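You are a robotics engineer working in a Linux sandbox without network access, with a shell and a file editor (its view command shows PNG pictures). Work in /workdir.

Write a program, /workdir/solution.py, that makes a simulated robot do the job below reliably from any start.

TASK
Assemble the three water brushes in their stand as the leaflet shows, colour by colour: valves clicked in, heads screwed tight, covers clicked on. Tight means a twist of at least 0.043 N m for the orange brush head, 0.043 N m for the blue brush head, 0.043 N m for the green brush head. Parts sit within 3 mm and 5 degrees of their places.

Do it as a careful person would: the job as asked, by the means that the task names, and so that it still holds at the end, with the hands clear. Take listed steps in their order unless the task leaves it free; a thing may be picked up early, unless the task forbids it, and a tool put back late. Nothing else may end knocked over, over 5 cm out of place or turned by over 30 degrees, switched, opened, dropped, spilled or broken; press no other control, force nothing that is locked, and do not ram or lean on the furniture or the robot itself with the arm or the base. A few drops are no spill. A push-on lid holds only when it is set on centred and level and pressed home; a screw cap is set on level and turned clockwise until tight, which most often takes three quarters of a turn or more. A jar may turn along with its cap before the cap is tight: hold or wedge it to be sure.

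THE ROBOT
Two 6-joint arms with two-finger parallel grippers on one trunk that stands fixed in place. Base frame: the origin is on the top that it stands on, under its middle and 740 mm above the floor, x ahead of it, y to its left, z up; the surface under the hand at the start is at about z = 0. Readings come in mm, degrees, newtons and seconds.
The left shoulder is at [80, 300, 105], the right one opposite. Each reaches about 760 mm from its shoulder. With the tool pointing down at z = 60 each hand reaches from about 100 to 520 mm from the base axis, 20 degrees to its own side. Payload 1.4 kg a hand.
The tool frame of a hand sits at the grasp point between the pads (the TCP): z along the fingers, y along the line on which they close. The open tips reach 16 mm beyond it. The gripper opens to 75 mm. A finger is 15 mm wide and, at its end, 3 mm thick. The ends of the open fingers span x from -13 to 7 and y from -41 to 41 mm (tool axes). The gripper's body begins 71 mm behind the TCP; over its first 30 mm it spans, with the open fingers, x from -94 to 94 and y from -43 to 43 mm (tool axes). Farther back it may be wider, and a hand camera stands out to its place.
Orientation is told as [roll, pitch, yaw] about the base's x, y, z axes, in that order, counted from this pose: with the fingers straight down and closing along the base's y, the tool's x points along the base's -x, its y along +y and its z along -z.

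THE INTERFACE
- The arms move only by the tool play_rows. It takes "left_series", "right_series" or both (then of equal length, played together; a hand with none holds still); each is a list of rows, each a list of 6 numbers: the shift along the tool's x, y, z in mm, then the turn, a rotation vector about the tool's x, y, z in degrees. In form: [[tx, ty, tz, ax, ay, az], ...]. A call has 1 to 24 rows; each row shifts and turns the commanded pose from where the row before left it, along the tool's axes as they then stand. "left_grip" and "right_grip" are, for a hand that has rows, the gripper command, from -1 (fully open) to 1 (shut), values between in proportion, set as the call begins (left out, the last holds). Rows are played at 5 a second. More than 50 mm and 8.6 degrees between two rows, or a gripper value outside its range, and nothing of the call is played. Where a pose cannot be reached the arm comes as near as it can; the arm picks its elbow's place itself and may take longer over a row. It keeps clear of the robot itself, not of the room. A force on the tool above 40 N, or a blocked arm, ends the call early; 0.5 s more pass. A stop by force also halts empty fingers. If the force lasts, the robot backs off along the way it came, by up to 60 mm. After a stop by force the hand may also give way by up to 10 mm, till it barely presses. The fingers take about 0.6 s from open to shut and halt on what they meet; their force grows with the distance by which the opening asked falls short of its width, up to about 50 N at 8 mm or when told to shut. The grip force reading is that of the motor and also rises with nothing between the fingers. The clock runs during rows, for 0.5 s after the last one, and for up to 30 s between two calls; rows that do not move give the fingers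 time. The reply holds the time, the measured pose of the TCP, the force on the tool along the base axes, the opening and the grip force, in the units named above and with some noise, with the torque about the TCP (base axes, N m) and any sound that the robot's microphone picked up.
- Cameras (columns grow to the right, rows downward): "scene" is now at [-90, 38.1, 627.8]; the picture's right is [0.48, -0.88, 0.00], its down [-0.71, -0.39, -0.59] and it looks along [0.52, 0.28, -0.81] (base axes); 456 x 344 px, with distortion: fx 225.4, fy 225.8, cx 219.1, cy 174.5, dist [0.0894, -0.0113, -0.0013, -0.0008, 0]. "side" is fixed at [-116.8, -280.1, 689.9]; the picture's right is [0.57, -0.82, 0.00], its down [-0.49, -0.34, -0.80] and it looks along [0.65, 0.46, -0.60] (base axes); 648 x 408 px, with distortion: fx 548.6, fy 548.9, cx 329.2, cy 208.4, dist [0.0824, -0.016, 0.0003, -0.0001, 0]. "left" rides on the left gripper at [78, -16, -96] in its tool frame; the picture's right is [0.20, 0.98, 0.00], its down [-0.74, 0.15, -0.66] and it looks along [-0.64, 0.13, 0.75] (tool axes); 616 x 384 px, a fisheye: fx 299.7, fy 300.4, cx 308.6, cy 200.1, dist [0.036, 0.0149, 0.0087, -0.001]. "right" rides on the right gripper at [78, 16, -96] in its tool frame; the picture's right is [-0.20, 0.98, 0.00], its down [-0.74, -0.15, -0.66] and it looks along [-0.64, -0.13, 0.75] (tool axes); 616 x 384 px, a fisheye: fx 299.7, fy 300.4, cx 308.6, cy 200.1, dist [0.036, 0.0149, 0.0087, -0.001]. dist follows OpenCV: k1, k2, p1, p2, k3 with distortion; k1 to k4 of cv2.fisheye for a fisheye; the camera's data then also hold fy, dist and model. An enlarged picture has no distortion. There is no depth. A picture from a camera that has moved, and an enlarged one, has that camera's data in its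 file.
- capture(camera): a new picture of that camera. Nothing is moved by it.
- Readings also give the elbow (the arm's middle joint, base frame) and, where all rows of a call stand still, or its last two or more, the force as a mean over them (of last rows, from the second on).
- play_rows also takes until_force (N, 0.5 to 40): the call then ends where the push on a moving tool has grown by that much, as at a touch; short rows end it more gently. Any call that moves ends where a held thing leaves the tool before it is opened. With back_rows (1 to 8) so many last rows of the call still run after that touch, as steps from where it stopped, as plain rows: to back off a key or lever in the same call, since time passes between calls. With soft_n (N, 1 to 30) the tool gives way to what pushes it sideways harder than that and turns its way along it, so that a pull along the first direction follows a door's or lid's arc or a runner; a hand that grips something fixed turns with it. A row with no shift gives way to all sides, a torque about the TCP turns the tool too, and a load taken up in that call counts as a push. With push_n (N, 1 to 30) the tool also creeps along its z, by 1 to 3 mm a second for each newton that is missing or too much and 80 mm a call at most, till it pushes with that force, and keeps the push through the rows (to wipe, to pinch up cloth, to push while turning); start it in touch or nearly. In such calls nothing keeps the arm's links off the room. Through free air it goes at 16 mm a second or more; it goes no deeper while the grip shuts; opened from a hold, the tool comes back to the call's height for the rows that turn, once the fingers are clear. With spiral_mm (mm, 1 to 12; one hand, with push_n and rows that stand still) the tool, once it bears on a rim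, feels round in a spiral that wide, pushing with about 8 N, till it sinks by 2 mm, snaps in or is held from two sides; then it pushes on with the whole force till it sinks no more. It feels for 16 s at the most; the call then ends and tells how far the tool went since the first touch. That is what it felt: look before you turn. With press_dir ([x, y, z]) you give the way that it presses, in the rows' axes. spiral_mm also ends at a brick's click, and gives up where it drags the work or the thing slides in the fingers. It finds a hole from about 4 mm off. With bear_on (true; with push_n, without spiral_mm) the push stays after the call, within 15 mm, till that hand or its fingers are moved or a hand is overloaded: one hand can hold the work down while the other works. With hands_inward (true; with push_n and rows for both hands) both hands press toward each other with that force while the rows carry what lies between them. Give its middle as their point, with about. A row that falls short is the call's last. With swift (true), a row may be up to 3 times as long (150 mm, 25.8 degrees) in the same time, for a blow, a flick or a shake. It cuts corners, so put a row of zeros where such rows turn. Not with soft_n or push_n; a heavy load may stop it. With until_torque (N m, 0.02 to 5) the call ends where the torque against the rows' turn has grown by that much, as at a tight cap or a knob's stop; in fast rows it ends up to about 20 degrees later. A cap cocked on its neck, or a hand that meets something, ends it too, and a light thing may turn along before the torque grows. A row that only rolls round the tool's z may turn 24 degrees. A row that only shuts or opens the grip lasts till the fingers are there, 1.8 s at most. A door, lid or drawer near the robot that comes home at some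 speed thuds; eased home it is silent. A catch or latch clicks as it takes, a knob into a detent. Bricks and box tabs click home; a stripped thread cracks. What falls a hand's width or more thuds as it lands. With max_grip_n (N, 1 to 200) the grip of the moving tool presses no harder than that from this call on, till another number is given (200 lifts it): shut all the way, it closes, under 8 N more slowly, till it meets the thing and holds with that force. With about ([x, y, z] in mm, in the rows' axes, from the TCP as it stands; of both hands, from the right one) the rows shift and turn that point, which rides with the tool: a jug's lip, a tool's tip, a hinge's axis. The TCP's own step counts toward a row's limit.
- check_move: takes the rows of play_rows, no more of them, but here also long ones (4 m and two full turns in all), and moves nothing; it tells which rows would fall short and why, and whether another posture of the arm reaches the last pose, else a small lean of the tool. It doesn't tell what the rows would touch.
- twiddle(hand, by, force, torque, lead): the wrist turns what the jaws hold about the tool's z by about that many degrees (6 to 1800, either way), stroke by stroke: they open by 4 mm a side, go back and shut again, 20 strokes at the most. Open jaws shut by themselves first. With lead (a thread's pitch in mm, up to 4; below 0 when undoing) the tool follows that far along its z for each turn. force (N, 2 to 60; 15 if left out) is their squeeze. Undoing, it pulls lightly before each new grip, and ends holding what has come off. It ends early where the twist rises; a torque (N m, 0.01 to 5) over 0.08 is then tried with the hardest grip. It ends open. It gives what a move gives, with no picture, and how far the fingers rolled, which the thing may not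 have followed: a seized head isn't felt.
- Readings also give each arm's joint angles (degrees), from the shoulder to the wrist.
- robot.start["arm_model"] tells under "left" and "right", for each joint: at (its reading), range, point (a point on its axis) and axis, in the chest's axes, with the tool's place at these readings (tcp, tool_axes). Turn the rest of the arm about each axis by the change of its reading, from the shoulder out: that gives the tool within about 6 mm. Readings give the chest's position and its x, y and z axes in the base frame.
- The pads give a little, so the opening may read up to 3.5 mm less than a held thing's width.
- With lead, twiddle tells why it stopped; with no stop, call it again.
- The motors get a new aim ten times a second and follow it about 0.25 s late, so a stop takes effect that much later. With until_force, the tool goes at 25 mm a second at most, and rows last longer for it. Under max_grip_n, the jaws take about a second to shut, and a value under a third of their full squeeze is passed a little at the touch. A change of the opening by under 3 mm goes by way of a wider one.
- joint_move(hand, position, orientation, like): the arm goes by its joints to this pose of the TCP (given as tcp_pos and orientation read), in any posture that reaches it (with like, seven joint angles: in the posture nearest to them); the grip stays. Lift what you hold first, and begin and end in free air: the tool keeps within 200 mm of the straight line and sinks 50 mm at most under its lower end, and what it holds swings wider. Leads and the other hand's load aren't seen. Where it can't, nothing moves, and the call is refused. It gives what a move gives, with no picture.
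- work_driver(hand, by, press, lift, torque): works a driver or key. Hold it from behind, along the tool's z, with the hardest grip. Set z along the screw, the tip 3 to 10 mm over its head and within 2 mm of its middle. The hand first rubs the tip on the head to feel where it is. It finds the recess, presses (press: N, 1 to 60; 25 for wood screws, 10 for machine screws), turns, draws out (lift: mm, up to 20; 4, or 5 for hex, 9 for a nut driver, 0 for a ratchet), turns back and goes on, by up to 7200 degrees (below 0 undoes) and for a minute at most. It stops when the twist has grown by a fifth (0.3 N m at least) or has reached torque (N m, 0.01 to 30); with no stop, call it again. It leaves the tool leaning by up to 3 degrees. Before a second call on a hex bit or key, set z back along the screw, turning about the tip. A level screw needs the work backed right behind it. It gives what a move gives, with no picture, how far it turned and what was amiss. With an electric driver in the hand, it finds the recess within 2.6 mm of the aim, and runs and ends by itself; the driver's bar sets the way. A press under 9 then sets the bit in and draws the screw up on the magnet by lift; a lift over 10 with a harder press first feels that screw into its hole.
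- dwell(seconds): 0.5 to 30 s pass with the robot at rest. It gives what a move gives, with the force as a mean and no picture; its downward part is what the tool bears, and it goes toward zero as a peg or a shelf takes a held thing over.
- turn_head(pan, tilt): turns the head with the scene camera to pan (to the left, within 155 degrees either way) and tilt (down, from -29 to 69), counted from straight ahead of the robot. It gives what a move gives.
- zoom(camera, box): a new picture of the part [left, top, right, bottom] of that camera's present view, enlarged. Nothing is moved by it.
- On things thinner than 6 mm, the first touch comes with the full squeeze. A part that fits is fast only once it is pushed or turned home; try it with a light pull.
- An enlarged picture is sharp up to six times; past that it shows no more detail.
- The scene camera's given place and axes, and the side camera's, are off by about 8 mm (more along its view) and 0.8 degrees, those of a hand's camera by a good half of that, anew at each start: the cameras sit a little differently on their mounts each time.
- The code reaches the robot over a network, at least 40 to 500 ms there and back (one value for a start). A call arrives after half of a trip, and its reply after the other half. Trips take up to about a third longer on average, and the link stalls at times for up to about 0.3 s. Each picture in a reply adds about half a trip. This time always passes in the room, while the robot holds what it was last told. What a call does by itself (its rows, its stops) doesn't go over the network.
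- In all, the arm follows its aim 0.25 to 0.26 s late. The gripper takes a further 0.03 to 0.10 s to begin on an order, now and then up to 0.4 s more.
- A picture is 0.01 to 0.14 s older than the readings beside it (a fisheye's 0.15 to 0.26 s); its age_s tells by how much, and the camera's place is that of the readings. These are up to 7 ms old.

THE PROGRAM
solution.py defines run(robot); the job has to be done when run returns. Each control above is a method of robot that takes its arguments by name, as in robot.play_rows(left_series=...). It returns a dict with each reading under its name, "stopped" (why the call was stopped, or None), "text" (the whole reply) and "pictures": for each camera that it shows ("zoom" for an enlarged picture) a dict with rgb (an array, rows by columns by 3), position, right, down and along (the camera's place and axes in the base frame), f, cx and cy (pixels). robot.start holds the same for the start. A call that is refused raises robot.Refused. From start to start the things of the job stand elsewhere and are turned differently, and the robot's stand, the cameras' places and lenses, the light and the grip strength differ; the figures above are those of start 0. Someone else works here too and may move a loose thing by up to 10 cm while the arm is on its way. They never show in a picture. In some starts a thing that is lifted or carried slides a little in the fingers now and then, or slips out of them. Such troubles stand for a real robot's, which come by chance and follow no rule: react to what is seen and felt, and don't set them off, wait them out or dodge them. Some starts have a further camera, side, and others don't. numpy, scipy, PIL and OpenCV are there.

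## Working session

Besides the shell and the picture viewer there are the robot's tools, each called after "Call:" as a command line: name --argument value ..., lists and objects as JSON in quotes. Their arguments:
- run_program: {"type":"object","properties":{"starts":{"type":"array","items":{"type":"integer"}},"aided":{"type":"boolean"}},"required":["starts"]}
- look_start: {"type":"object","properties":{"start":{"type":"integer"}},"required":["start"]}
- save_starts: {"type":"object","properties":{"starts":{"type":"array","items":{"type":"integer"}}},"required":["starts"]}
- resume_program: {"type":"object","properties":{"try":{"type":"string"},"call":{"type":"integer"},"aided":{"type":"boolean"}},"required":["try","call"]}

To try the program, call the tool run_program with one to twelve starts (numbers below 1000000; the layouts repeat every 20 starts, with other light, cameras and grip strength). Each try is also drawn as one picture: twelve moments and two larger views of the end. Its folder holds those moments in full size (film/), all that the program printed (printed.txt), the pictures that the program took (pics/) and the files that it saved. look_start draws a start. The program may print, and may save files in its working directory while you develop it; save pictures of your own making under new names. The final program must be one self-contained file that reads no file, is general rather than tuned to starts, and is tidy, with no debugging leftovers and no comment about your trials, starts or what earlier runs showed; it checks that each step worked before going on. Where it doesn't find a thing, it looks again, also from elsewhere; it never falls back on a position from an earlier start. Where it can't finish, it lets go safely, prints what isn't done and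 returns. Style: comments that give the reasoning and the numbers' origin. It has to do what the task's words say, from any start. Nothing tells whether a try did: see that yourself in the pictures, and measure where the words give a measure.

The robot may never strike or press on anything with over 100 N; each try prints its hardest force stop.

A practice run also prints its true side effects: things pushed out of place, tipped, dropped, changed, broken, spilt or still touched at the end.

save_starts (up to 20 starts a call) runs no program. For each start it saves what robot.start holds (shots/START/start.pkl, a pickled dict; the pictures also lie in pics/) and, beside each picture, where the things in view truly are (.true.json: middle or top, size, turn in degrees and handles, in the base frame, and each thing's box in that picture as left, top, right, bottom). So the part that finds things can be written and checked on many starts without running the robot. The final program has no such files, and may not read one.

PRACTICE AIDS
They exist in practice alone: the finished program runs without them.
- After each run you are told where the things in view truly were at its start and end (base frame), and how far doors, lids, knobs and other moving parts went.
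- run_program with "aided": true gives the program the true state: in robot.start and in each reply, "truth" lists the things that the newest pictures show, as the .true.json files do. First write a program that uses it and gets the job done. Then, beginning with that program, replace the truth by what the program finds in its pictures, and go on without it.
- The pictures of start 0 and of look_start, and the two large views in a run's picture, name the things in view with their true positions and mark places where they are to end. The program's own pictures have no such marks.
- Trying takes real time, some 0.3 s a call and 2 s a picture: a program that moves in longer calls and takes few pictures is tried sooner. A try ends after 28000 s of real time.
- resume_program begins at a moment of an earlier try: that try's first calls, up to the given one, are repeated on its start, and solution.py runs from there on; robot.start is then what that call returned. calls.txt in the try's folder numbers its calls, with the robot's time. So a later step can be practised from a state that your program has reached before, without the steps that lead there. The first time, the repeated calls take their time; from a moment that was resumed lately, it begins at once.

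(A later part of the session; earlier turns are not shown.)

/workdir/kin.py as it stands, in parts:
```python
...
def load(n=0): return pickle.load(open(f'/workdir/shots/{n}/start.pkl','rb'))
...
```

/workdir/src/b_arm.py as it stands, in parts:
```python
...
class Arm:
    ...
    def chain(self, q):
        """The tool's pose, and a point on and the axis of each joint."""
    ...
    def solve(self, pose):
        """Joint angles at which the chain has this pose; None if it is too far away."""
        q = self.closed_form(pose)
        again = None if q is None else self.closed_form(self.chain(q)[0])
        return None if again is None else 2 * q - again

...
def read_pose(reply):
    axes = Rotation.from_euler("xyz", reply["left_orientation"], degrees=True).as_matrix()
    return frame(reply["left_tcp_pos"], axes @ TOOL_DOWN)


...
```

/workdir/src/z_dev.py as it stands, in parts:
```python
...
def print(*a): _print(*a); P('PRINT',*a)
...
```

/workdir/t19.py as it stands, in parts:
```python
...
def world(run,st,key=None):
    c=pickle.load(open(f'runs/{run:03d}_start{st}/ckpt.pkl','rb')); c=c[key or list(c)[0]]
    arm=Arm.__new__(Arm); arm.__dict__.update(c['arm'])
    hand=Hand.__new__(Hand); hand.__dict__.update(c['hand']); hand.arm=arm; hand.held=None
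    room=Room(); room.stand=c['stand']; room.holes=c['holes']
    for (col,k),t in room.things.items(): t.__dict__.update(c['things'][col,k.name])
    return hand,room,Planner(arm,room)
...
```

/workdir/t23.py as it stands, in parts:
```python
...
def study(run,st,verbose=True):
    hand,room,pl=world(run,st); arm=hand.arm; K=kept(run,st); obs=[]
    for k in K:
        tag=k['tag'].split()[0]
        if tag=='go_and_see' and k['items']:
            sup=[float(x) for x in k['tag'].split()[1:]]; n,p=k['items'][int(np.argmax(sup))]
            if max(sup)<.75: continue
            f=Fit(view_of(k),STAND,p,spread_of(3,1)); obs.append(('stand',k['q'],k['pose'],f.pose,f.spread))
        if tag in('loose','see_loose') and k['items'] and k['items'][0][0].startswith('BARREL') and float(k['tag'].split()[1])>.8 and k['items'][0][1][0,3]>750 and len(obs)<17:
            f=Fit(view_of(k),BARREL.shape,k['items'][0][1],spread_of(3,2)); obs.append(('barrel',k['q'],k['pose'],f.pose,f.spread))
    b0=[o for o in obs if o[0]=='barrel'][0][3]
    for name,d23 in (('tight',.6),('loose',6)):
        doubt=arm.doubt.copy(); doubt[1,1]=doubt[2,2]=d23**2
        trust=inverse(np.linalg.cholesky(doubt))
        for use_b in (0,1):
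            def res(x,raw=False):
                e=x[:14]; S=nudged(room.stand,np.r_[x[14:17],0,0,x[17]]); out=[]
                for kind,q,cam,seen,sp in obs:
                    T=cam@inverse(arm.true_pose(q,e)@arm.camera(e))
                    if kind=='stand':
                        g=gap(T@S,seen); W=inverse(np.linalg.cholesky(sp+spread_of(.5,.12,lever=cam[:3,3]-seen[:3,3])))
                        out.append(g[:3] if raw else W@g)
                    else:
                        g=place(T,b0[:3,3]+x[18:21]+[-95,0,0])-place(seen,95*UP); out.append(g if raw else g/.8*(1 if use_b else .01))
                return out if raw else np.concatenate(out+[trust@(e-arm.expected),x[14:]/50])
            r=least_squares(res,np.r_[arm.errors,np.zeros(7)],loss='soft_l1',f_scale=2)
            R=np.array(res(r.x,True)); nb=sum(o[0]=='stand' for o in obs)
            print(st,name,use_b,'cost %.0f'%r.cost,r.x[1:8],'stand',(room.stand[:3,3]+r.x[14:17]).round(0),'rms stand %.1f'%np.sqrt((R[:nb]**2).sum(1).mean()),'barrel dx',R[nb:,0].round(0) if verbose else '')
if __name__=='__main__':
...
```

```bash
cd /workdir && sed -e "s/for name,d23 in (('tight',.6),('loose',6))/for name,d23 in (('forced',10),)/" -e "s/x\[14:\]\/50\]/x[14:]\/50,(room.stand[:3,3]+x[14:17]-[485,180,49])\/1.0]/" -e "s/doubt\[1,1\]=doubt\[2,2\]=d23\*\*2/doubt[0,0]=doubt[1,1]=doubt[2,2]=d23**2/" -e "s/r.x\[1:8\]/r.x[0:8]/" t23.py > t24.py && python t24.py | head -8; python - <<'E'
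from t19 import *
hand,room,pl=world(50,9); print(hand.arm.low,hand.arm.high,hand.arm.zero)
import pickle
c=pickle.load(open('runs/050_start9/ckpt.pkl','rb'))['orange_barrel']
r=c['hand']['reply']; print(r['left_joint angles'],hand.arm.solve(read_pose(r)),r['left_elbow'],hand.arm.chain(hand.arm.solve(read_pose(r)))[1][2])
print(r['text'])
E
```

```text
9 forced 0 cost 48 [-0.07 -1.96 -0.25 -4.39  1.08  6.58  0.09  0.17] stand [502. 179.  49.] rms stand 1.3 barrel dx [ 2. -5. -2.  2.  3. -5.  2.  2.  3.]
9 forced 1 cost 95 [-0.09 -1.61 -1.29 -3.88  1.11  6.65  0.09  0.22] stand [503. 179.  51.] rms stand 1.5 barrel dx [ 1. -6. -3.  1.  1. -6.  1.  1.  1.]
3 forced 0 cost 20 [-0.25 -0.06 -1.55  1.22 -0.45 -1.4   0.03  0.23] stand [482. 180.  49.] rms stand 0.9 barrel dx 
3 forced 1 cost 27 [-0.25  0.03 -1.63  1.26 -0.46 -1.54  0.02  0.23] stand [482. 180.  49.] rms stand 0.9 barrel dx 
4 forced 0 cost 18 [ 0.63 -1.05 -0.82 -0.67  1.83  0.95  0.06  0.18] stand [487. 180.  49.] rms stand 0.9 barrel dx 
4 forced 1 cost 20 [ 0.63 -1.05 -0.81 -0.67  1.83  0.96  0.06  0.18] stand [487. 180.  49.] rms stand 0.9 barrel dx 
6 forced 0 cost 22 [ 0.21  0.1  -1.62  1.71  0.76 -1.16  0.    0.25] stand [480. 181.  49.] rms stand 1.0 barrel dx 
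6 forced 1 cost 23 [ 0.21  0.1  -1.65  1.73  0.76 -1.16  0.    0.25] stand [480. 181.  49.] rms stand 1.0 barrel dx 
[-148.  -88.    2.  -88.    2. -118.] [173. 118. 175.  88. 178. 118.] [ 0.42 25.93 72.09 83.37 89.65  0.4 ]
[25.2, -41.5, 0.0, 125.7, 81.5, 84.7, 72.0] [ 25.18 -41.52 125.66  81.58  84.71  72.01] [-79.9, 366.0, 303.0] [-80.37 365.98 302.64]
time_s: 114.7
left_tcp_pos: [151.2, 194.1, 155.5]
left_orientation: [-15.2, 0.5, 46.1]
left_contact_force: [-0.2, 1.5, -1.5]
left_wrist_torque: [-0.01, 0.02, -0.05]
left_opening: 75.0
left_gripper_force: 0.0
left_joint angles: [25.2, -41.5, 0.0, 125.7, 81.5, 84.7, 72.0]
left_elbow: [-79.9, 366.0, 303.0]
right_tcp_pos: [397.4, -299.4, 129.3]
right_orientation: [0.2, 0.7, 0.1]
right_contact_force: [0.6, 0.1, 0.6]
right_wrist_torque: [0.0, 0.01, 0.02]
right_opening: 75.0
right_gripper_force: 0.0
right_joint angles: [0.0, 25.5, 0.0, 72.4, 82.8, 89.8, -0.1]
right_elbow: [193.8, -299.8, 342.9]
left joints allow a turn about the tool's z of: [230.0, -40.0]
chest position: [0.0, -0.0, 105.0]
chest axes: [[1.0, 0.0, 0.0], [0.0, 1.0, 0.0], [0.0, 0.0, 1.0]]
head pan, tilt: [9.5, 57.1]
```

```bash
cd /workdir && wc -l src/*.py && cat mk.sh lim.py lg.sh res.sh && cat src/k_job.py
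```

```text
   84 src/a_geom.py
  138 src/b_arm.py
  194 src/c_view.py
  159 src/d_shapes.py
   42 src/e_calib.py
  180 src/f_hand.py
  116 src/g_room.py
  127 src/h_find.py
  119 src/i_eyes.py
  158 src/j_plan.py
  359 src/k_job.py
  102 src/z_dev.py
 1778 total
#!/bin/bash
cat /workdir/src/[a-z]_*.py "$@" > /workdir/solution.py
LIMIT=260
#!/bin/bash
# lg.sh rundir from_pattern lines
awk -v p="$2" '$0~p{f=1} f' /workdir/runs/$1/log.txt | grep -v "^pic" | sed -E 's/^   \. //; s/   fit //; s/\.shape//; s/ +/ /g; s/\[ /[/g; s/ F \[[^]]*\]//' | cut -c1-${4:-150} | head -${3:-60}
#!/bin/bash
# res.sh rundir checkpoint [stop_after]
cat /workdir/src/[a-z]_*.py > /workdir/solution.py
python - <<PY
import pickle,base64
c=pickle.load(open('/workdir/runs/$1/ckpt.pkl','rb'))['$2']
open('/workdir/solution.py','a').write('\nRESUME=%r\nSTOP_AFTER=%r\n'%(base64.b64encode(pickle.dumps(c)),'$3'))
print('call',c['n'])
PY
# ---------------------------------------------------------------- close looks

SEEN = 0.65  # a fit with this much of its outline on edges has found its thing; wrong ones get about half


class Gauge:
    """Measures things near the hand in enlarged pictures, to some tenths of a mm."""

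    def __init__(self, hand, room):
        self.hand, self.room = hand, room

    def loose(self, thing, mm):
        """Corrects the pose of a loose thing, known to about mm; it is lost if it isn't there."""
        pose, length = thing.pose, thing.shape.length
        view = self.hand.zoom(place(pose, [0 * UP, length * UP]), 10 + 2 * mm)
        doubts = ([mm, mm, 1.2], 0.5) if stands(pose) else ([mm, mm, 0.8 * mm], [0.7, 0.7, 2])
        spread = spread_of(*doubts, lever=pose[:3, 2] * thing.kind.lying)
        fit = Fit(view, thing.shape, pose, spread, veil(self.room, thing, pose))
        if fit.support < SEEN or not has_colour(view, thing, fit.pose):
            thing.pose = None
            raise Unseen("it is not seen where it was")
        thing.pose = fit.pose

    def held(self, view):
        """Measures how the held thing sits in the fingers, and gives its pose. It may have slid or swung."""
        hand = self.hand
        hand.check_grip(hand.held)
        fits, skew = [], 1 + 15 * abs(hand.hold[1, 2])
        for swing, mm in ((0, 1.5), (0, 4), (-12, 2), (12, 2), (-24, 2), (24, 2), (-38, 2), (38, 2)):
            guess = view.tool @ frame(PAD, turn([0, swing, 0])) @ frame(-PAD) @ hand.hold
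            spread = spread_of([mm, 0.4, mm], [skew, 4, skew], view.tool[:3, :3], place(view.tool, PAD) - guess[:3, 3])
            fits.append(Fit(view, hand.held.shape, guess, spread))
            if fits[-1].support > 0.85:
                break
        fit = max(fits, key=lambda fit: fit.support)
        if fit.support < SEEN:
            raise Trouble("it can't be made out in the fingers")
        hand.hold = inverse(view.tool) @ fit.pose
        return fit.pose

    def base(self, view, colour, kind, mm, also=()):
        """Corrects where a brush stands, by its part of this kind or else by the stand, and gives that pose.

        The arm's remaining errors of 2 or 3 mm differ from pose to pose. They are put down to the
        stand's place, so that it is right for the pose from which it was seen last.
        """
        room = self.room
        if kind is None:
            shape, pose, point, apart = STAND, room.stand, room.holes[colour], [STAND]
        else:
            base = room.things[colour, kind]
            shape, pose, point, apart = base.shape, base.pose, base.shape.length * UP, [base]
        spread = spread_of([mm, mm, 0.6 * mm], 0.3 if kind is None else 0.5, lever=pose[:3, :3] @ point)
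        fit = Fit(view, shape, pose, spread, room.hiding(apart, also))
        if fit.support < SEEN or kind is not None and not has_colour(view, base, fit.pose):
            raise Unseen("its place is not seen where it was")
        room.set_stand(shifted(room.stand, place(fit.pose, point) - place(pose, point)))
        return fit.pose

    def miss(self, mm):
        """How far the held thing's foot is from the middle of what it goes into or over."""
        hand, room, thing = self.hand, self.room, self.hand.held
        hole = room.hole(thing.colour)
        if thing.kind is BARREL:
            points = [hole + side * 60 * room.stand[:3, 0] for side in (-1, 1)]
        else:
            points = [hole + (thing.kind.home - 22) * UP, place(hand.pose @ hand.hold, thing.shape.length * UP)]
        view = hand.zoom(np.array(points), 10)
        pose = self.held(view)
        self.base(view, thing.colour, {BARREL: None, COVER: HEAD}.get(thing.kind, BARREL), mm, [(thing.shape, pose)])
        return pose[:3, 3] - room.hole(thing.colour) - entry(room, thing) * UP

    def above_home(self, thing):
        """How far above home a thing in the stand sits; it is lost if it isn't there."""
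        kind, hole = thing.kind, self.room.hole(thing.colour)
        heights = (0, 72) if kind is BARREL else (42, kind.home + thing.shape.length + 4)
        view = self.hand.zoom(hole + np.array(heights)[:, None] * UP, 12)
        if kind is BARREL:
            self.base(view, thing.colour, None, 2)
            home, doubt = thing.pose, [0.7, 0.7, 3]
        else:
            barrel = self.base(view, thing.colour, BARREL, 2.5)
            home, doubt = barrel @ frame((kind.home - BARREL.home) * UP), [0.25, 0.25, 3]
        fit = Fit(view, thing.shape, home, spread_of(doubt, 0.8), veil(self.room, thing, home))
        if fit.support < SEEN:
            thing.state, thing.pose = "loose", None
            raise Unseen("it is not seen in its place")
        return (fit.pose[:3, 3] - home[:3, 3]) @ home[:3, 2]


# ---------------------------------------------------------------- the job

LIGHT = 8.0   # N: with this push on it, a barrel stays put in its hole while its head runs down the thread
FIRM = 20.0   # N: and with this while the head is tightened; 15 is just enough
TIGHT = 0.05  # N m: the 0.043 asked for, and a little more
ATTEMPTS = 6  # for each part


class Job:
    """Puts the parts in one by one."""

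    def __init__(self, robot):
        self.robot, self.room, self.hand = robot, Room(), Hand(robot)
        self.scout, self.gauge = Scout(self.hand, self.room), Gauge(self.hand, self.room)
        self.planner = Planner(self.hand.arm, self.room)
        self.taken_from = None  # the poses of tool and thing when it was picked up

    # ------------------------------------------------------------ gripping and carrying

    def travel(self, pose):
        """Goes to a pose by a clear way."""
        hand = self.hand
        path = route(hand.arm, self.room, hand.q, hand.angles(pose), hand.balls())
        if path is None:
            raise Trouble("there is no clear way for the arm")
        hand.follow(path)

    def hover(self, thing, stance):
        """Brings the open fingers 12 mm over a thing's top, ready to come down."""
        hand, pose = self.hand, grasp(self.room, thing, *stance)
        hand.grip(jaws(thing))
        # The height of what lies is the less certain, and a leaning hand has one finger lower.
        top = place(thing.pose, thing.shape.length * UP)[2] + (0 if stands(thing.pose) else thing.shape.radius + 8)
        steps = int(np.ceil((top + 12 - place(pose, TIPS)[:, 2].min()) / 8))
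        self.travel(hand.arm.true_pose(rising(hand.arm, hand.angles(pose))[steps]))

    def pick(self, thing):
        """Comes down round a loose thing by sight, grips and lifts it, and sees how it sits."""
        hand = self.hand
        # Seen from afar its place is good to 5 mm: too rough for tight spots, but enough to get a close look.
        rough = self.planner.picking(thing, -5)
        self.hover(thing, rough)
        self.gauge.loose(thing, 5)
        stance = self.planner.picking(thing)
        if abs(np.subtract(stance, rough)).max() > 3:
            self.hover(thing, stance)
            self.gauge.loose(thing, 2.5)
        back = turn(stance[3] * thing.pose[:3, 2]) @ UP
        hand.arrive(shifted(grasp(self.room, thing, *stance), 11 * back), TIPS[0], (1.5, 2.5), 4, back)
        for _ in range(3):
            self.gauge.loose(thing, 1.5)
            goal = grasp(self.room, thing, *stance)
            if np.linalg.norm(place(goal, TIPS[0]) - place(hand.pose, TIPS[0])) < 1.4:
                break
            hand.arrive(goal, TIPS[0], (0.8, 0.9), 4, back)
        # Gripped askew, a barrel has to turn into line, which its cradle allows only once it is lifted.
        askew = not stands(thing.pose) and abs(stance[0]) > 4
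        hand.shut(thing, 10 if askew else 200)
        self.taken_from, thing.state, thing.pose = (hand.pose, hand.pose @ hand.hold), "held", None
        if askew:
            hand.rise(24)
            hand.grip(0)
        hand.rise(16 if askew else 40)
        self.gauge.held(hand.zoom(place(hand.pose @ hand.hold, [0 * UP, thing.shape.length * UP]), 18))

    def put_back(self, thing):
        """Sets a held thing down where it was taken from, making up for a swing in the fingers if the arm can."""
        hand, (tool, pose) = self.hand, self.taken_from
        if hand.arm.reach(shifted(pose @ inverse(hand.hold), 16 * UP), LEAST) is not None:
            tool = pose @ inverse(hand.hold)
        self.travel(shifted(tool, 16 * UP))
        hand.arrive(shifted(tool, 1.5 * UP), PAD, (1.0, 1.5), 3)
        thing.state, thing.pose = "loose", pose
        hand.let_go(thing)
        hand.rise(40)

    # ------------------------------------------------------------ putting on

    def standing_at(self, height, heading=None):
        """The tool's pose that has the held thing upright, with its foot so high over its hole."""
        heading = heading_of(self.hand.goal[:3, 2]) if heading is None else heading
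        return upright(self.hand.hold, self.room.hole(self.hand.held.colour) + height * UP, heading)

    def foot_height(self):
        # Under a push, the motors read the tool 0.3 mm a newton deeper than it is.
        hand = self.hand
        return place(hand.pose, hand.foot)[2] - self.room.hole(hand.held.colour)[2] + 0.3 * hand.force

    def line_up(self, thing, heading):
        """Brings the held thing's foot 3.5 mm over its place, till it is seen to be there. Gives its height."""
        hand, top = self.hand, entry(self.room, thing)
        # A run-up from a little aside takes up the play of the first joint the same way each time.
        back = UP + turn([0, 0, hand.arm.bearing(self.room.hole(thing.colour))])[:, 1] / 3
        for hop in range(7):
            hand.arrive(self.standing_at(top + 3.5, heading), hand.foot, (0.6, 1.5), 2, back)
            miss = self.gauge.miss(1.5)
            if np.hypot(*miss[:2]) < thing.kind.fit + 0.2 * hop and miss[2] < 6:
                hand.goal, hand.lead = hand.pose, gap(hand.aim, read_pose(hand.reply))
                return top + miss[2]
        raise Trouble("it can't be lined up with its place")

    def sinks_below(self, height, tugs):
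        """Whether the held thing's foot gets below this height, if need be by ever stronger wiggles."""
        for k, tug in enumerate(tugs):
            # From more than 6 mm higher it is not on the rim, but on something else.
            if not 0 < self.foot_height() - height < 6:
                break
            self.hand.wiggle(self.hand.foot, tug, 20 * k)
        return self.foot_height() <= height

    def set_on(self, thing):
        """Lines the held thing up by sight, feels it over the rim and lowers it all the way."""
        hand, kind, top = self.hand, thing.kind, entry(self.room, thing)
        heading = self.planner.placing(thing, hand.hold)[1]
        if heading is None:
            raise Trouble("held like this, it can't be brought to its place")
        self.travel(self.standing_at(top + 20, heading))
        self.gauge.miss(3)
        for _ in range(3):
            rows = int((self.line_up(thing, heading) - kind.catch + 1) / 1.5) + 1
            # It lands before it is pushed, for in free air a push would carry the hand aside.
            landed = self.standing_at(kind.catch - 1, heading)
            hand.press(hand.foot, (landed, 0, rows), (landed, 0, 2), (landed, kind.feel, 3))
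            # To slide on the rim it takes a tug of 0.4 times the push.
            if self.sinks_below(kind.catch - 2, 0.4 * kind.feel + np.array([0.7, 1.4, 2.1])):
                hand.press(hand.foot, (self.standing_at(kind.rest, heading), 3.5, 3 + int((kind.catch - kind.rest) / 3)))
                # What is this far on stays there: lifting it again would pull the barrel out of the stand.
                if self.sinks_below(kind.rest + 2.5, [2]) or self.foot_height() < kind.rest + 7:
                    thing.state = "set"
                    self.room.set_stand(self.room.stand)
                    return
            hand.press(hand.foot, (self.standing_at(self.foot_height(), heading), 0, 3),
                       (self.standing_at(top + 6, heading), 0, 8))
        raise Trouble("it does not go in")

    def regrip(self, thing, heading, pitch, above):
        """Grips a thing in the stand, which sits so far above home, with the hand already round or over it."""
        thing.pose = frame(self.room.hole(thing.colour) + (thing.kind.home + above) * UP)
        self.hand.arrive(grasp(self.room, thing, heading, pitch), TIPS[0], (1.5, 1.5), 4)
        self.hand.shut(thing)

    def release(self, thing):
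        """Eases off the push, opens, and rises enough for a free look at the thing."""
        self.hand.press(self.hand.foot, (self.standing_at(self.foot_height()), 0, 6))
        self.hand.let_go(thing)
        self.hand.rise(24)

    def push_home(self, thing):
        """Presses a barrel to the bottom of its hole, or a valve or cover till it clicks, and looks at it."""
        hand, kind = self.hand, thing.kind
        if hand.held is None:
            pitch, first, last = self.planner.turning(thing, kind.push)
            self.hover(thing, ((first + last) / 2, pitch))
            self.regrip(thing, (first + last) / 2, pitch, self.gauge.above_home(thing))
        # A cover clicks at about 4 N and a valve at about 11.
        for force in (kind.push,) if kind is BARREL else np.arange(7, kind.push + 1, 6):
            if kind is BARREL or "snap" not in hand.heard:
                hand.press(hand.foot, (self.standing_at(kind.home), force, 6))
        self.release(thing)
        above = self.gauge.above_home(thing)
        if above > (2.8 if kind is BARREL else 2.0 if "snap" in hand.heard else 0.6):
            raise Trouble(f"it sits {above:.1f} mm too high")

    def screw(self, thing):
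        """Turns a head clockwise stroke by stroke till it is seen to be down and felt to be tight.

        The thread takes two turns for its 4 mm. The other arm can't reach round the leaflet to hold
        the barrel, so the push on the head holds it by its friction in the stand.
        """
        hand = self.hand
        if hand.held is not None:
            self.release(thing)
        pitch, first, last = self.planner.turning(thing, FIRM)
        self.hover(thing, (first, pitch))
        rows, turned, firmly = int((first - last) / 7) + 1, 0, 0
        while turned < 2000:
            above = self.gauge.above_home(thing)
            self.regrip(thing, first, pitch, above)
            start, end = (grasp(self.room, thing, heading, pitch) for heading in (first, last))
            axis = place(inverse(start), thing.pose[:3, 3])
            # The last 0.7 mm, and what the sight of it may be off by, are less than 200 degrees.
            down = above < (0.7 if turned < 1100 else 1.4)
            force = FIRM if down or turned > 900 else LIGHT
            try:
                hand.press(axis, (start, force, 5))
                hand.press(axis, (end, force, rows), **({"until_torque": TIGHT} if down and firmly >= 200 else {}))
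            except Stopped:
                if "torque" not in (hand.reply["stopped"] or ""):
                    raise
                self.release(thing)
                return
            turned, firmly = turned + first - last, firmly + down * (first - last)
            hand.press(axis, (end, 0, 5))
            hand.let_go(thing)
            hand.press(axis, (start, 0, rows))
        raise Trouble(f"it is {above:.1f} mm from home and not felt to be tight")

    # ------------------------------------------------------------ the course of the work

    def advance(self, thing):
        """Takes a thing from whatever state it is in to fast."""
        if thing.state == "loose":
            if thing.pose is None:
                raise Unseen("it is not seen")
            self.pick(thing)
            self.hand.heard = ""
        if thing.state == "held":
            self.set_on(thing)
        if thing.kind is HEAD:
            self.screw(thing)
        else:
            self.push_home(thing)
        thing.state = "fast"
        self.room.set_stand(self.room.stand)

    def recover(self, thing, trouble, give_up_hold):
        """After trouble: takes the push off, lets go of what isn't being carried, rises, and looks again."""
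        hand, near = self.hand, self.hand.pose[:3, 3]
        hand.follow([hand.q])
        if thing.state == "held" and hand.opening < 4:
            # What slips out over its place may well have dropped into it.
            in_place = np.hypot(*(place(hand.pose, hand.foot) - self.room.hole(thing.colour))[:2]) < 6
            thing.state = "set" if in_place else "loose"
            self.room.set_stand(self.room.stand)
        if thing.state != "held":
            hand.let_go(thing)
        hand.rise(56)
        if thing.state == "held" and give_up_hold:
            self.put_back(thing)
        if isinstance(trouble, Unseen) or thing in self.room.lost():
            if hand.held is None:
                hand.grip(75)
            self.scout.look_again(near)

    def mount(self, thing):
        for attempt in range(ATTEMPTS):
            try:
                return self.advance(thing)
            except (Trouble, self.robot.Refused) as trouble:
                print(f"{thing}: {trouble}")
                try:
                    # Every third time a held thing is set down: for a better grip, or for good.
                    self.recover(thing, trouble, attempt % 3 == 2)
                except (Trouble, self.robot.Refused) as further:
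                    print(f"{thing}: {further}")
        if self.hand.held is not None:
            raise Trouble(f"{thing}: it can't be set down where it was")

    def work(self):
        room = self.room
        self.scout.calibrate()
        self.scout.find_parts()
        # Far holes first: the hand then never has to reach over a taller brush.
        order = sorted(COLOURS, key=lambda colour: -np.linalg.norm(room.hole(colour) - self.hand.arm.points[0]))
        for stage, kind in enumerate(KINDS):
            for colour in order:
                if all(room.things[colour, earlier].state == "fast" for earlier in KINDS[:stage]):
                    self.mount(room.things[colour, kind])
        self.hand.rise(80)


def run(robot):
    job = Job(robot)
    try:
        job.work()
    except (Trouble, robot.Refused) as trouble:
        print(trouble)
    undone = [str(thing) for thing in job.room.things.values() if thing.state != "fast"]
    print("Not done: " + ", ".join(undone) if undone else "All three brushes are assembled.")
```

```bash
cd /workdir && cat src/a_geom.py src/b_arm.py src/f_hand.py
```

```text
import itertools
from dataclasses import dataclass

import cv2
import numpy as np
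from scipy.ndimage import median_filter
from scipy.optimize import least_squares
from scipy.spatial import ConvexHull
from scipy.spatial.transform import Rotation

UP = np.array([0.0, 0.0, 1.0])
TOOL_DOWN = np.diag([-1.0, 1.0, -1.0])  # the tool's axes at roll = pitch = yaw = 0


class Trouble(Exception):
    """A step did not work; the message says what was seen or felt."""


class Stopped(Trouble):
    """The robot ended a move early."""


class Unseen(Trouble):
    """Something is not where it was, so the table has to be looked over again."""


def unit(v):
    v = np.asarray(v, float)
    return v / (np.linalg.norm(v, axis=-1, keepdims=True) + 1e-12)


def turn(degrees):
    """Rotation matrix of a rotation vector."""
    return cv2.Rodrigues(np.radians(np.asarray(degrees, float)))[0]


def turn_of(matrix):
    """Rotation vector of a rotation matrix, in degrees."""
    return Rotation.from_matrix(matrix).as_rotvec(degrees=True)


def angle(a, b):
    return np.degrees(np.arccos(np.clip(unit(a) @ unit(b), -1, 1)))


def frame(position, axes=np.eye(3)):
    pose = np.eye(4)
    pose[:3, :3], pose[:3, 3] = axes, position
    return pose


def place(pose, points):
    return np.asarray(points, float) @ pose[:3, :3].T + pose[:3, 3]


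def shifted(pose, by):
    return frame(pose[:3, 3] + by, pose[:3, :3])


def nudged(pose, step):
    """The pose shifted by step[:3] and turned about its own origin by step[3:], in outer axes."""
    return frame(pose[:3, 3] + step[:3], turn(step[3:]) @ pose[:3, :3])


def gap(goal, pose):
    """The step that nudges pose on to goal."""
    return np.r_[goal[:3, 3] - pose[:3, 3], turn_of(goal[:3, :3] @ pose[:3, :3].T)]


def tool_axes(heading, pitch, roll=0.0):
    """Fingers towards heading and pitch degrees below level; the camera is beneath at roll 0."""
    return turn([0, 0, heading]) @ turn([0, pitch - 90, 0]) @ TOOL_DOWN @ turn([0, 0, roll])


def along(position, axis):
    """A pose whose z is the given axis: all that a round part needs."""
    z = unit(axis)
    x = unit(np.cross(np.eye(3)[np.argmin(abs(z))], z))
    return frame(position, np.c_[x, np.cross(z, x), z])


inverse = np.linalg.inv


# ---------------------------------------------------------------- the arm and its errors

JOINTS = [0, 1, 3, 4, 5, 6]  # of the seven readings the third stands for no joint
STIFFNESS = np.array([80, 80, 80, 10, 10, 10.0])  # N m per radian, measured by pressing on the stand


class Arm:
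    """The left arm as its motors read it, and as it truly stands.

    The difference is a fixed offset in each joint, sag in shoulder and elbow, and the
    camera's seat on its mount. Places are given in the frame of this corrected arm.
    """

    def __init__(self, start, reply):
        model, chest = start["arm_model"]["left"], np.array(start["chest position"])
        self.zero = np.array(model["at"])[JOINTS]
        self.low, self.high = np.array(model["range"])[JOINTS].T
        self.points = np.array(model["point"])[JOINTS] + chest
        self.axes = unit(np.array(model["axis"])[JOINTS])
        axes = Rotation.from_matrix(np.array(model["tool_axes"]).T).as_matrix()
        self.tool = frame(np.array(model["tcp"]) + chest, axes)
        self.mount = inverse(read_pose(reply)) @ camera_pose(reply["pictures"]["left"])
        # The errors before any picture is taken: six joint offsets (degrees; the first is only a
        # choice of frame, the wrist's make up most of the 2 to 6 that the data sheet admits), sag
        # of shoulder and elbow (degrees per N m), the camera's shift (mm) and turn (degrees).
        self.expected = np.r_[np.zeros(6), 0.0, 0.22, np.zeros(6)]
        self.doubt = np.diag(np.r_[0.01, 0.6, 0.6, 5, 5, 5, 0.1, 0.12, 4, 4, 4, 0.5, 0.5, 0.5] ** 2)
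        self.errors = self.expected.copy()
        # Upper arm upright, forearm level, fingers down: from here the links' sizes are read.
        tool, points, _ = self.chain(np.array([0, 0, 90, 90, 90, 0]))
        self.square = points[:4]
        self.wrist_link = points[3, 2] - points[4, 2]
        self.wrist_centre = place(inverse(tool), points[3] - self.wrist_link * UP)

    def chain(self, q):
        """The tool's pose, and a point on and the axis of each joint."""
        axes, shift, points, joint_axes = np.eye(3), np.zeros(3), [], []
        for point, axis, by in zip(self.points, self.axes, q - self.zero):
            points.append(axes @ point + shift)
            joint_axes.append(axes @ axis)
            axes = axes @ turn(axis * by)
            shift = points[-1] - axes @ point
        return frame(shift, axes) @ self.tool, np.array(points), np.array(joint_axes)

    def bent(self, q, errors=None):
        """True joint angles for read ones. The links' masses (kg) are guesses that the sag scales."""
        errors = self.errors if errors is None else errors
        tool, points, axes = self.chain(q)
        middles = np.vstack([(points[1:4] + points[2:5]) / 2, points[5], place(tool, [-40, 0, -90])])
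        weights = 9.81e-3 * np.array([1.2, 1.0, 0.45, 0.4, 0.7])
        true = q + errors[:6]
        for j in (1, 2):
            moment = weights[j - 1:] @ (middles[j - 1:] - points[j])
            true[j] += errors[5 + j] * (moment[0] * axes[j, 1] - moment[1] * axes[j, 0])
        return true

    def true_pose(self, q, errors=None):
        return self.chain(self.bent(q, errors))[0]

    def camera(self, errors=None):
        """The camera's pose in the tool frame."""
        return nudged(self.mount, (self.errors if errors is None else errors)[8:])

    def closed_form(self, pose):
        """Joint angles for an arm whose three pitch axes are exactly parallel, elbow up."""
        base, shoulder, elbow, wrist = self.square
        fingers, centre = pose[:3, 2], place(pose, self.wrist_centre)
        bearing = np.arctan2(centre[1] - base[1], centre[0] - base[0])
        out, left = np.array([np.cos(bearing), np.sin(bearing), 0]), np.array([-np.sin(bearing), np.cos(bearing), 0])
        # In the arm's plane, as complex numbers: outward + i * upward.
        way = complex(fingers @ out, fingers[2])
        span = complex((centre - base) @ out - (shoulder - base)[0], centre[2] - shoulder[2])
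        span -= self.wrist_link * way / abs(way)
        upper, fore = (complex(v[0], v[2]) for v in (elbow - shoulder, wrist - elbow))
        cosine = (abs(span) ** 2 - abs(upper) ** 2 - abs(fore) ** 2) / (2 * abs(upper * fore))
        if abs(cosine) > 1:
            return None
        bend = np.arccos(cosine)
        lean = -np.angle(span / (abs(upper) + abs(fore) * np.exp(-1j * bend)) / upper)
        fold = bend + np.angle(fore / upper)
        yaw_axis = unit(np.cross(left, fingers))
        q = np.degrees([-bearing, lean, fold + np.pi / 2, np.angle(np.exp(-1j * (lean + fold)) / way),
                        np.arccos(np.clip(-fingers @ left, -1, 1)),
                        np.arctan2(yaw_axis @ pose[:3, 1], yaw_axis @ pose[:3, 0])])
        return q

    def solve(self, pose):
        """Joint angles at which the chain has this pose; None if it is too far away."""
        q = self.closed_form(pose)
        again = None if q is None else self.closed_form(self.chain(q)[0])
        return None if again is None else 2 * q - again

    def reach(self, pose, slack=-5):
        """Read joint angles that truly put the tool there and keep slack degrees from the stops."""
        true = self.solve(pose)
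        if true is None:
            return None
        q = true - self.errors[:6]
        q = q + true - self.bent(q)
        return q if self.slack(q) > slack else None

    def slack(self, q):
        """Degrees to the nearest joint stop, or mm of reach to spare before the elbow is straight.

        The arm is 516 mm long and straight when the elbow reads 14 degrees.
        """
        spare = 516 * (1 - np.cos(np.radians(max(q[2] + self.errors[2] - 14, 0)) / 2))
        return min((q - self.low).min(), (self.high - q).min(), spare)

    def clearance(self, q, balls):
        """How far balls (x, y, z, radius) keep from the arm's own foot and upper arm."""
        foot, shoulder, elbow = self.chain(q)[1][:3]
        distances = []
        for a, b, radius in ((foot * [1, 1, 0], foot + 45 * UP, 62), (shoulder, elbow, 45)):
            share = np.clip((balls[:, :3] - a) @ (b - a) / ((b - a) @ (b - a)), 0, 1)
            distances.append(np.linalg.norm(balls[:, :3] - a - share[:, None] * (b - a), axis=1) - radius)
        return (np.min(distances, 0) - balls[:, 3]).min()

    def pressing(self, q, point, force):
        """The angles to ask for so that, standing at q, this point of the tool pushes with force."""
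        tool, points, axes = self.chain(self.bent(q))
        torques = np.cross(axes, place(tool, point) - points) @ force / 1000
        return q + np.degrees(torques / STIFFNESS)

    def bearing(self, point):
        return np.degrees(np.arctan2(*(point - self.points[0])[1::-1]))


def read_pose(reply):
    axes = Rotation.from_euler("xyz", reply["left_orientation"], degrees=True).as_matrix()
    return frame(reply["left_tcp_pos"], axes @ TOOL_DOWN)


def camera_pose(picture):
    axes = np.c_[picture["right"], picture["down"], picture["along"]]
    return frame(picture["position"], Rotation.from_matrix(axes).as_matrix())


# ---------------------------------------------------------------- moving the hand

def hand_balls(opening, mount):
    """Balls (x, y, z, radius) that cover fingers, palm, wrist and camera, in the tool frame."""
    rows = []
    for side in (-1, 1):
        corners = finger_corners(opening, side)
        for a, b in ((0, 2), (1, 3), (0, 6), (1, 4), (4, 7), (7, 8), (2, 5), (5, 9), (3, 10), (8, 10), (4, 10), (0, 9)):
            steps = 2 + int(np.linalg.norm(corners[a] - corners[b]) / 7)
            rows += [np.r_[p, 0] for p in np.linspace(corners[a], corners[b], steps)]
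    rows += [[x, y, -72, 12] for x in np.linspace(-84, -3, 6) for y in np.linspace(-40, 40, 5)]
    rows += [[-44, 0, z, 48] for z in (-115, -155, -195)]
    # The camera is a 24 mm cube behind its lens, on a stalk.
    rows += [np.r_[place(mount, [x, y, z]), 5] for x in (-9, 9) for y in (-9, 9) for z in (-21, -3)]
    rows += [[x, -12, -108, 9] for x in (10, 25, 40, 55, 70)]
    return np.array(rows, float)


EASE = np.array([11, 7.8, 5.4, 3.6, 2.4, 1.5, 0.9, 0.5, 0.25, 0.1, 0]) / 15  # share of a run-up left after each row


class Hand:
    """The left hand.

    aim is the pose the motors were last told, in their own reckoning, and lead how far it has to lie
    ahead of where they are to end. goal is the true pose last asked for, force the push asked for there.
    held is the thing in the fingers, or None, and hold its pose in the tool frame.
    """

    def __init__(self, robot):
        # The start's own reading is some tenths of a mm off its picture, so a new pair is taken.
        self.first = dict(robot.dwell(seconds=0.5), pictures=robot.capture(camera="left")["pictures"])
        self.robot, self.arm, self.heard = robot, Arm(robot.start, self.first), ""
        self.note(self.first)
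        self.aim, self.lead = read_pose(self.first), np.zeros(6)
        self.goal, self.force, self.held, self.hold = self.pose, 0.0, None, None

    def note(self, reply):
        self.reply, self.opening = reply, reply["left_opening"]
        self.heard += " ".join(line for line in reply["text"].splitlines() if line.startswith("heard"))
        exact = self.arm.solve(read_pose(reply))
        self.q = np.array(reply["left_joint angles"])[JOINTS] if exact is None else exact

    @property
    def pose(self):
        return self.arm.true_pose(self.q)

    @property
    def foot(self):
        """The middle of the held thing's lower end, in the tool frame."""
        return self.hold[:3, 3]

    def balls(self):
        """Balls that cover the hand as it is now, with what it holds."""
        balls = hand_balls(self.opening, self.arm.mount)
        if self.held is None:
            return balls
        heights = np.linspace(self.held.shape.radius, self.held.shape.length - 3, 10)[:, None]
        return np.vstack([balls, np.c_[place(self.hold, heights * UP), np.full(10, self.held.shape.radius)]])

    def view(self, picture):
        # The camera's place is told with more digits than the tool's, so the angles come from it.
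        exact = self.arm.solve(camera_pose(picture) @ inverse(self.arm.mount))
        self.q = self.q if exact is None else exact
        return View(picture, self.pose @ self.arm.camera(), self.pose, self.opening)

    def look(self):
        return self.view(self.robot.capture(camera="left")["pictures"]["left"])

    def zoom(self, points, margin):
        box = View(self.first["pictures"]["left"], self.pose @ self.arm.camera()).box(points, margin)
        return self.view(self.robot.zoom(camera="left", box=box)["pictures"]["zoom"])

    def angles(self, pose):
        q = self.arm.reach(pose)
        if q is None:
            raise Trouble("the arm does not reach there")
        return q

    def aim_for(self, q):
        return nudged(self.arm.chain(q)[0], self.lead)

    def spaced(self, aims, pace):
        """Rows of at most pace mm and 8 degrees from the present aim through these."""
        rows = [self.aim]
        for aim in aims:
            start, step = rows[-1], gap(aim, rows[-1])
            count = int(max(np.linalg.norm(step[:3]) / pace, np.linalg.norm(step[3:]) / 8)) + 1
            rows += [nudged(start, step * (k + 1) / count) for k in range(count)]
        return rows[1:]

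    def play(self, aims, **options):
        """Takes the aim through these poses, a row each. A stop ends it, and raises Stopped."""
        for first in range(0, len(aims), 24):
            rows, reached = [], self.aim
            for aim in aims[first:first + 24]:
                step = inverse(reached) @ aim
                # The robot rounds shifts to 0.1 mm; unless that is done here too, the two aims drift apart.
                shift, by = step[:3, 3].round(1), turn_of(step[:3, :3]).round(2)
                rows.append(np.r_[shift, by].tolist())
                reached = reached @ frame(shift, turn(by))
            reply = self.robot.play_rows(left_series=rows, **options)
            self.aim = reached
            self.note(reply)
            if self.reply["stopped"] or "out of reach" in self.reply["text"]:
                # The robot has now set its aim to where the arm stands.
                self.aim, self.lead, self.goal, self.force = read_pose(self.reply), np.zeros(6), self.pose, 0.0
                raise Stopped(f"the arm stopped ({self.reply['stopped'] or 'out of reach'})")

    def grip(self, opening, force=200):
        self.play([self.aim] * 2, left_grip=float(np.clip(1 - opening / 37.5, -1, 1)), max_grip_n=force)

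    def check_grip(self, thing):
        # A valve held by its flange reads 2.5 mm more, a barrel by its neck 4 mm less.
        if not 0.6 * thing.kind.width < self.opening < thing.kind.width + 3.2:
            raise Trouble(f"the fingers stand at {self.opening:.0f} mm, not on it")

    def shut(self, thing, force=200):
        self.grip(0, force)
        self.check_grip(thing)
        self.held, self.hold = thing, hold_after(self.pose, thing.pose)

    def let_go(self, thing):
        self.grip(jaws(thing))
        self.held = self.hold = None

    def follow(self, path):
        """Goes through these read joint angles."""
        aims = self.spaced([self.aim_for(q) for q in path], 35)
        self.play(aims + aims[-1:])
        self.goal, self.force = self.arm.true_pose(path[-1]), 0.0

    def rise(self, mm):
        self.follow(rising(self.arm, self.q)[1:round(mm / 8) + 1])

    def arrive(self, goal, point, within, tries, back=UP):
        """Brings a point of the tool to where goal puts it, within (level, upright) mm.

        Small steps make the joints stick and jump by millimetres, but a run-up from 15 mm back that
        eases out ends alike each time, to about 0.5 mm. So the run-up is repeated with a better aim.
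        """
        q, run_up = self.angles(goal), 15 * back
        if self.arm.reach(shifted(goal, run_up), 2) is None:
            run_up = self.arm.true_pose(rising(self.arm, q)[2])[:3, 3] - goal[:3, 3]
        for attempt in range(tries):
            aim = self.aim_for(q)
            rise = self.spaced([shifted(aim, run_up)], 6)
            self.play(rise + rise[-1:] * 2 + [shifted(aim, run_up * left) for left in EASE])
            self.goal, self.force = goal, 0.0
            miss = place(goal, point) - place(self.pose, point)
            if np.hypot(*miss[:2]) < within[0] and abs(miss[2]) < within[1]:
                return
            # Friction and sag call for 7 mm at most: more would only press on something in the way.
            self.lead += (0.6 if attempt else 0.9) * (gap(aim, read_pose(self.reply)) - self.lead)
            self.lead = self.lead.clip(-9, 9)

    def press(self, point, *stretches, **options):
        """Goes through (goal, force, rows) stretches while a point of the tool pushes straight down.

        The joints are springs, so a force is asked for by aiming as far beyond the goal as they
        give under it. Unlike a plain push downward, that does not skid sideways.
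        """
        aims = []
        for goal, force, rows in stretches:
            start = self.goal @ frame(point)
            step = gap(goal @ frame(point), start)
            for share in np.arange(1, rows + 1) / rows:
                q = self.angles(nudged(start, share * step) @ frame(-point))
                aims.append(self.aim_for(self.arm.pressing(q, point, -(self.force + share * (force - self.force)) * UP)))
            self.goal, self.force = goal, force
        self.play(self.spaced(aims + aims[-1:], 30), **options)

    def wiggle(self, point, tug, heading):
        """Keeps goal and push, and tugs a point of the tool to and fro with tug N along three level lines."""
        q = self.angles(self.goal)
        forces = [tug * share * turn([0, 0, heading + line])[:, 0] - self.force * UP
                  for line in (0, 60, 120) for share in (0.6, 1, 0.6, 0, -0.6, -1, -0.6, 0)]
        self.play(self.spaced([self.aim_for(self.arm.pressing(q, point, force)) for force in forces], 45))
```

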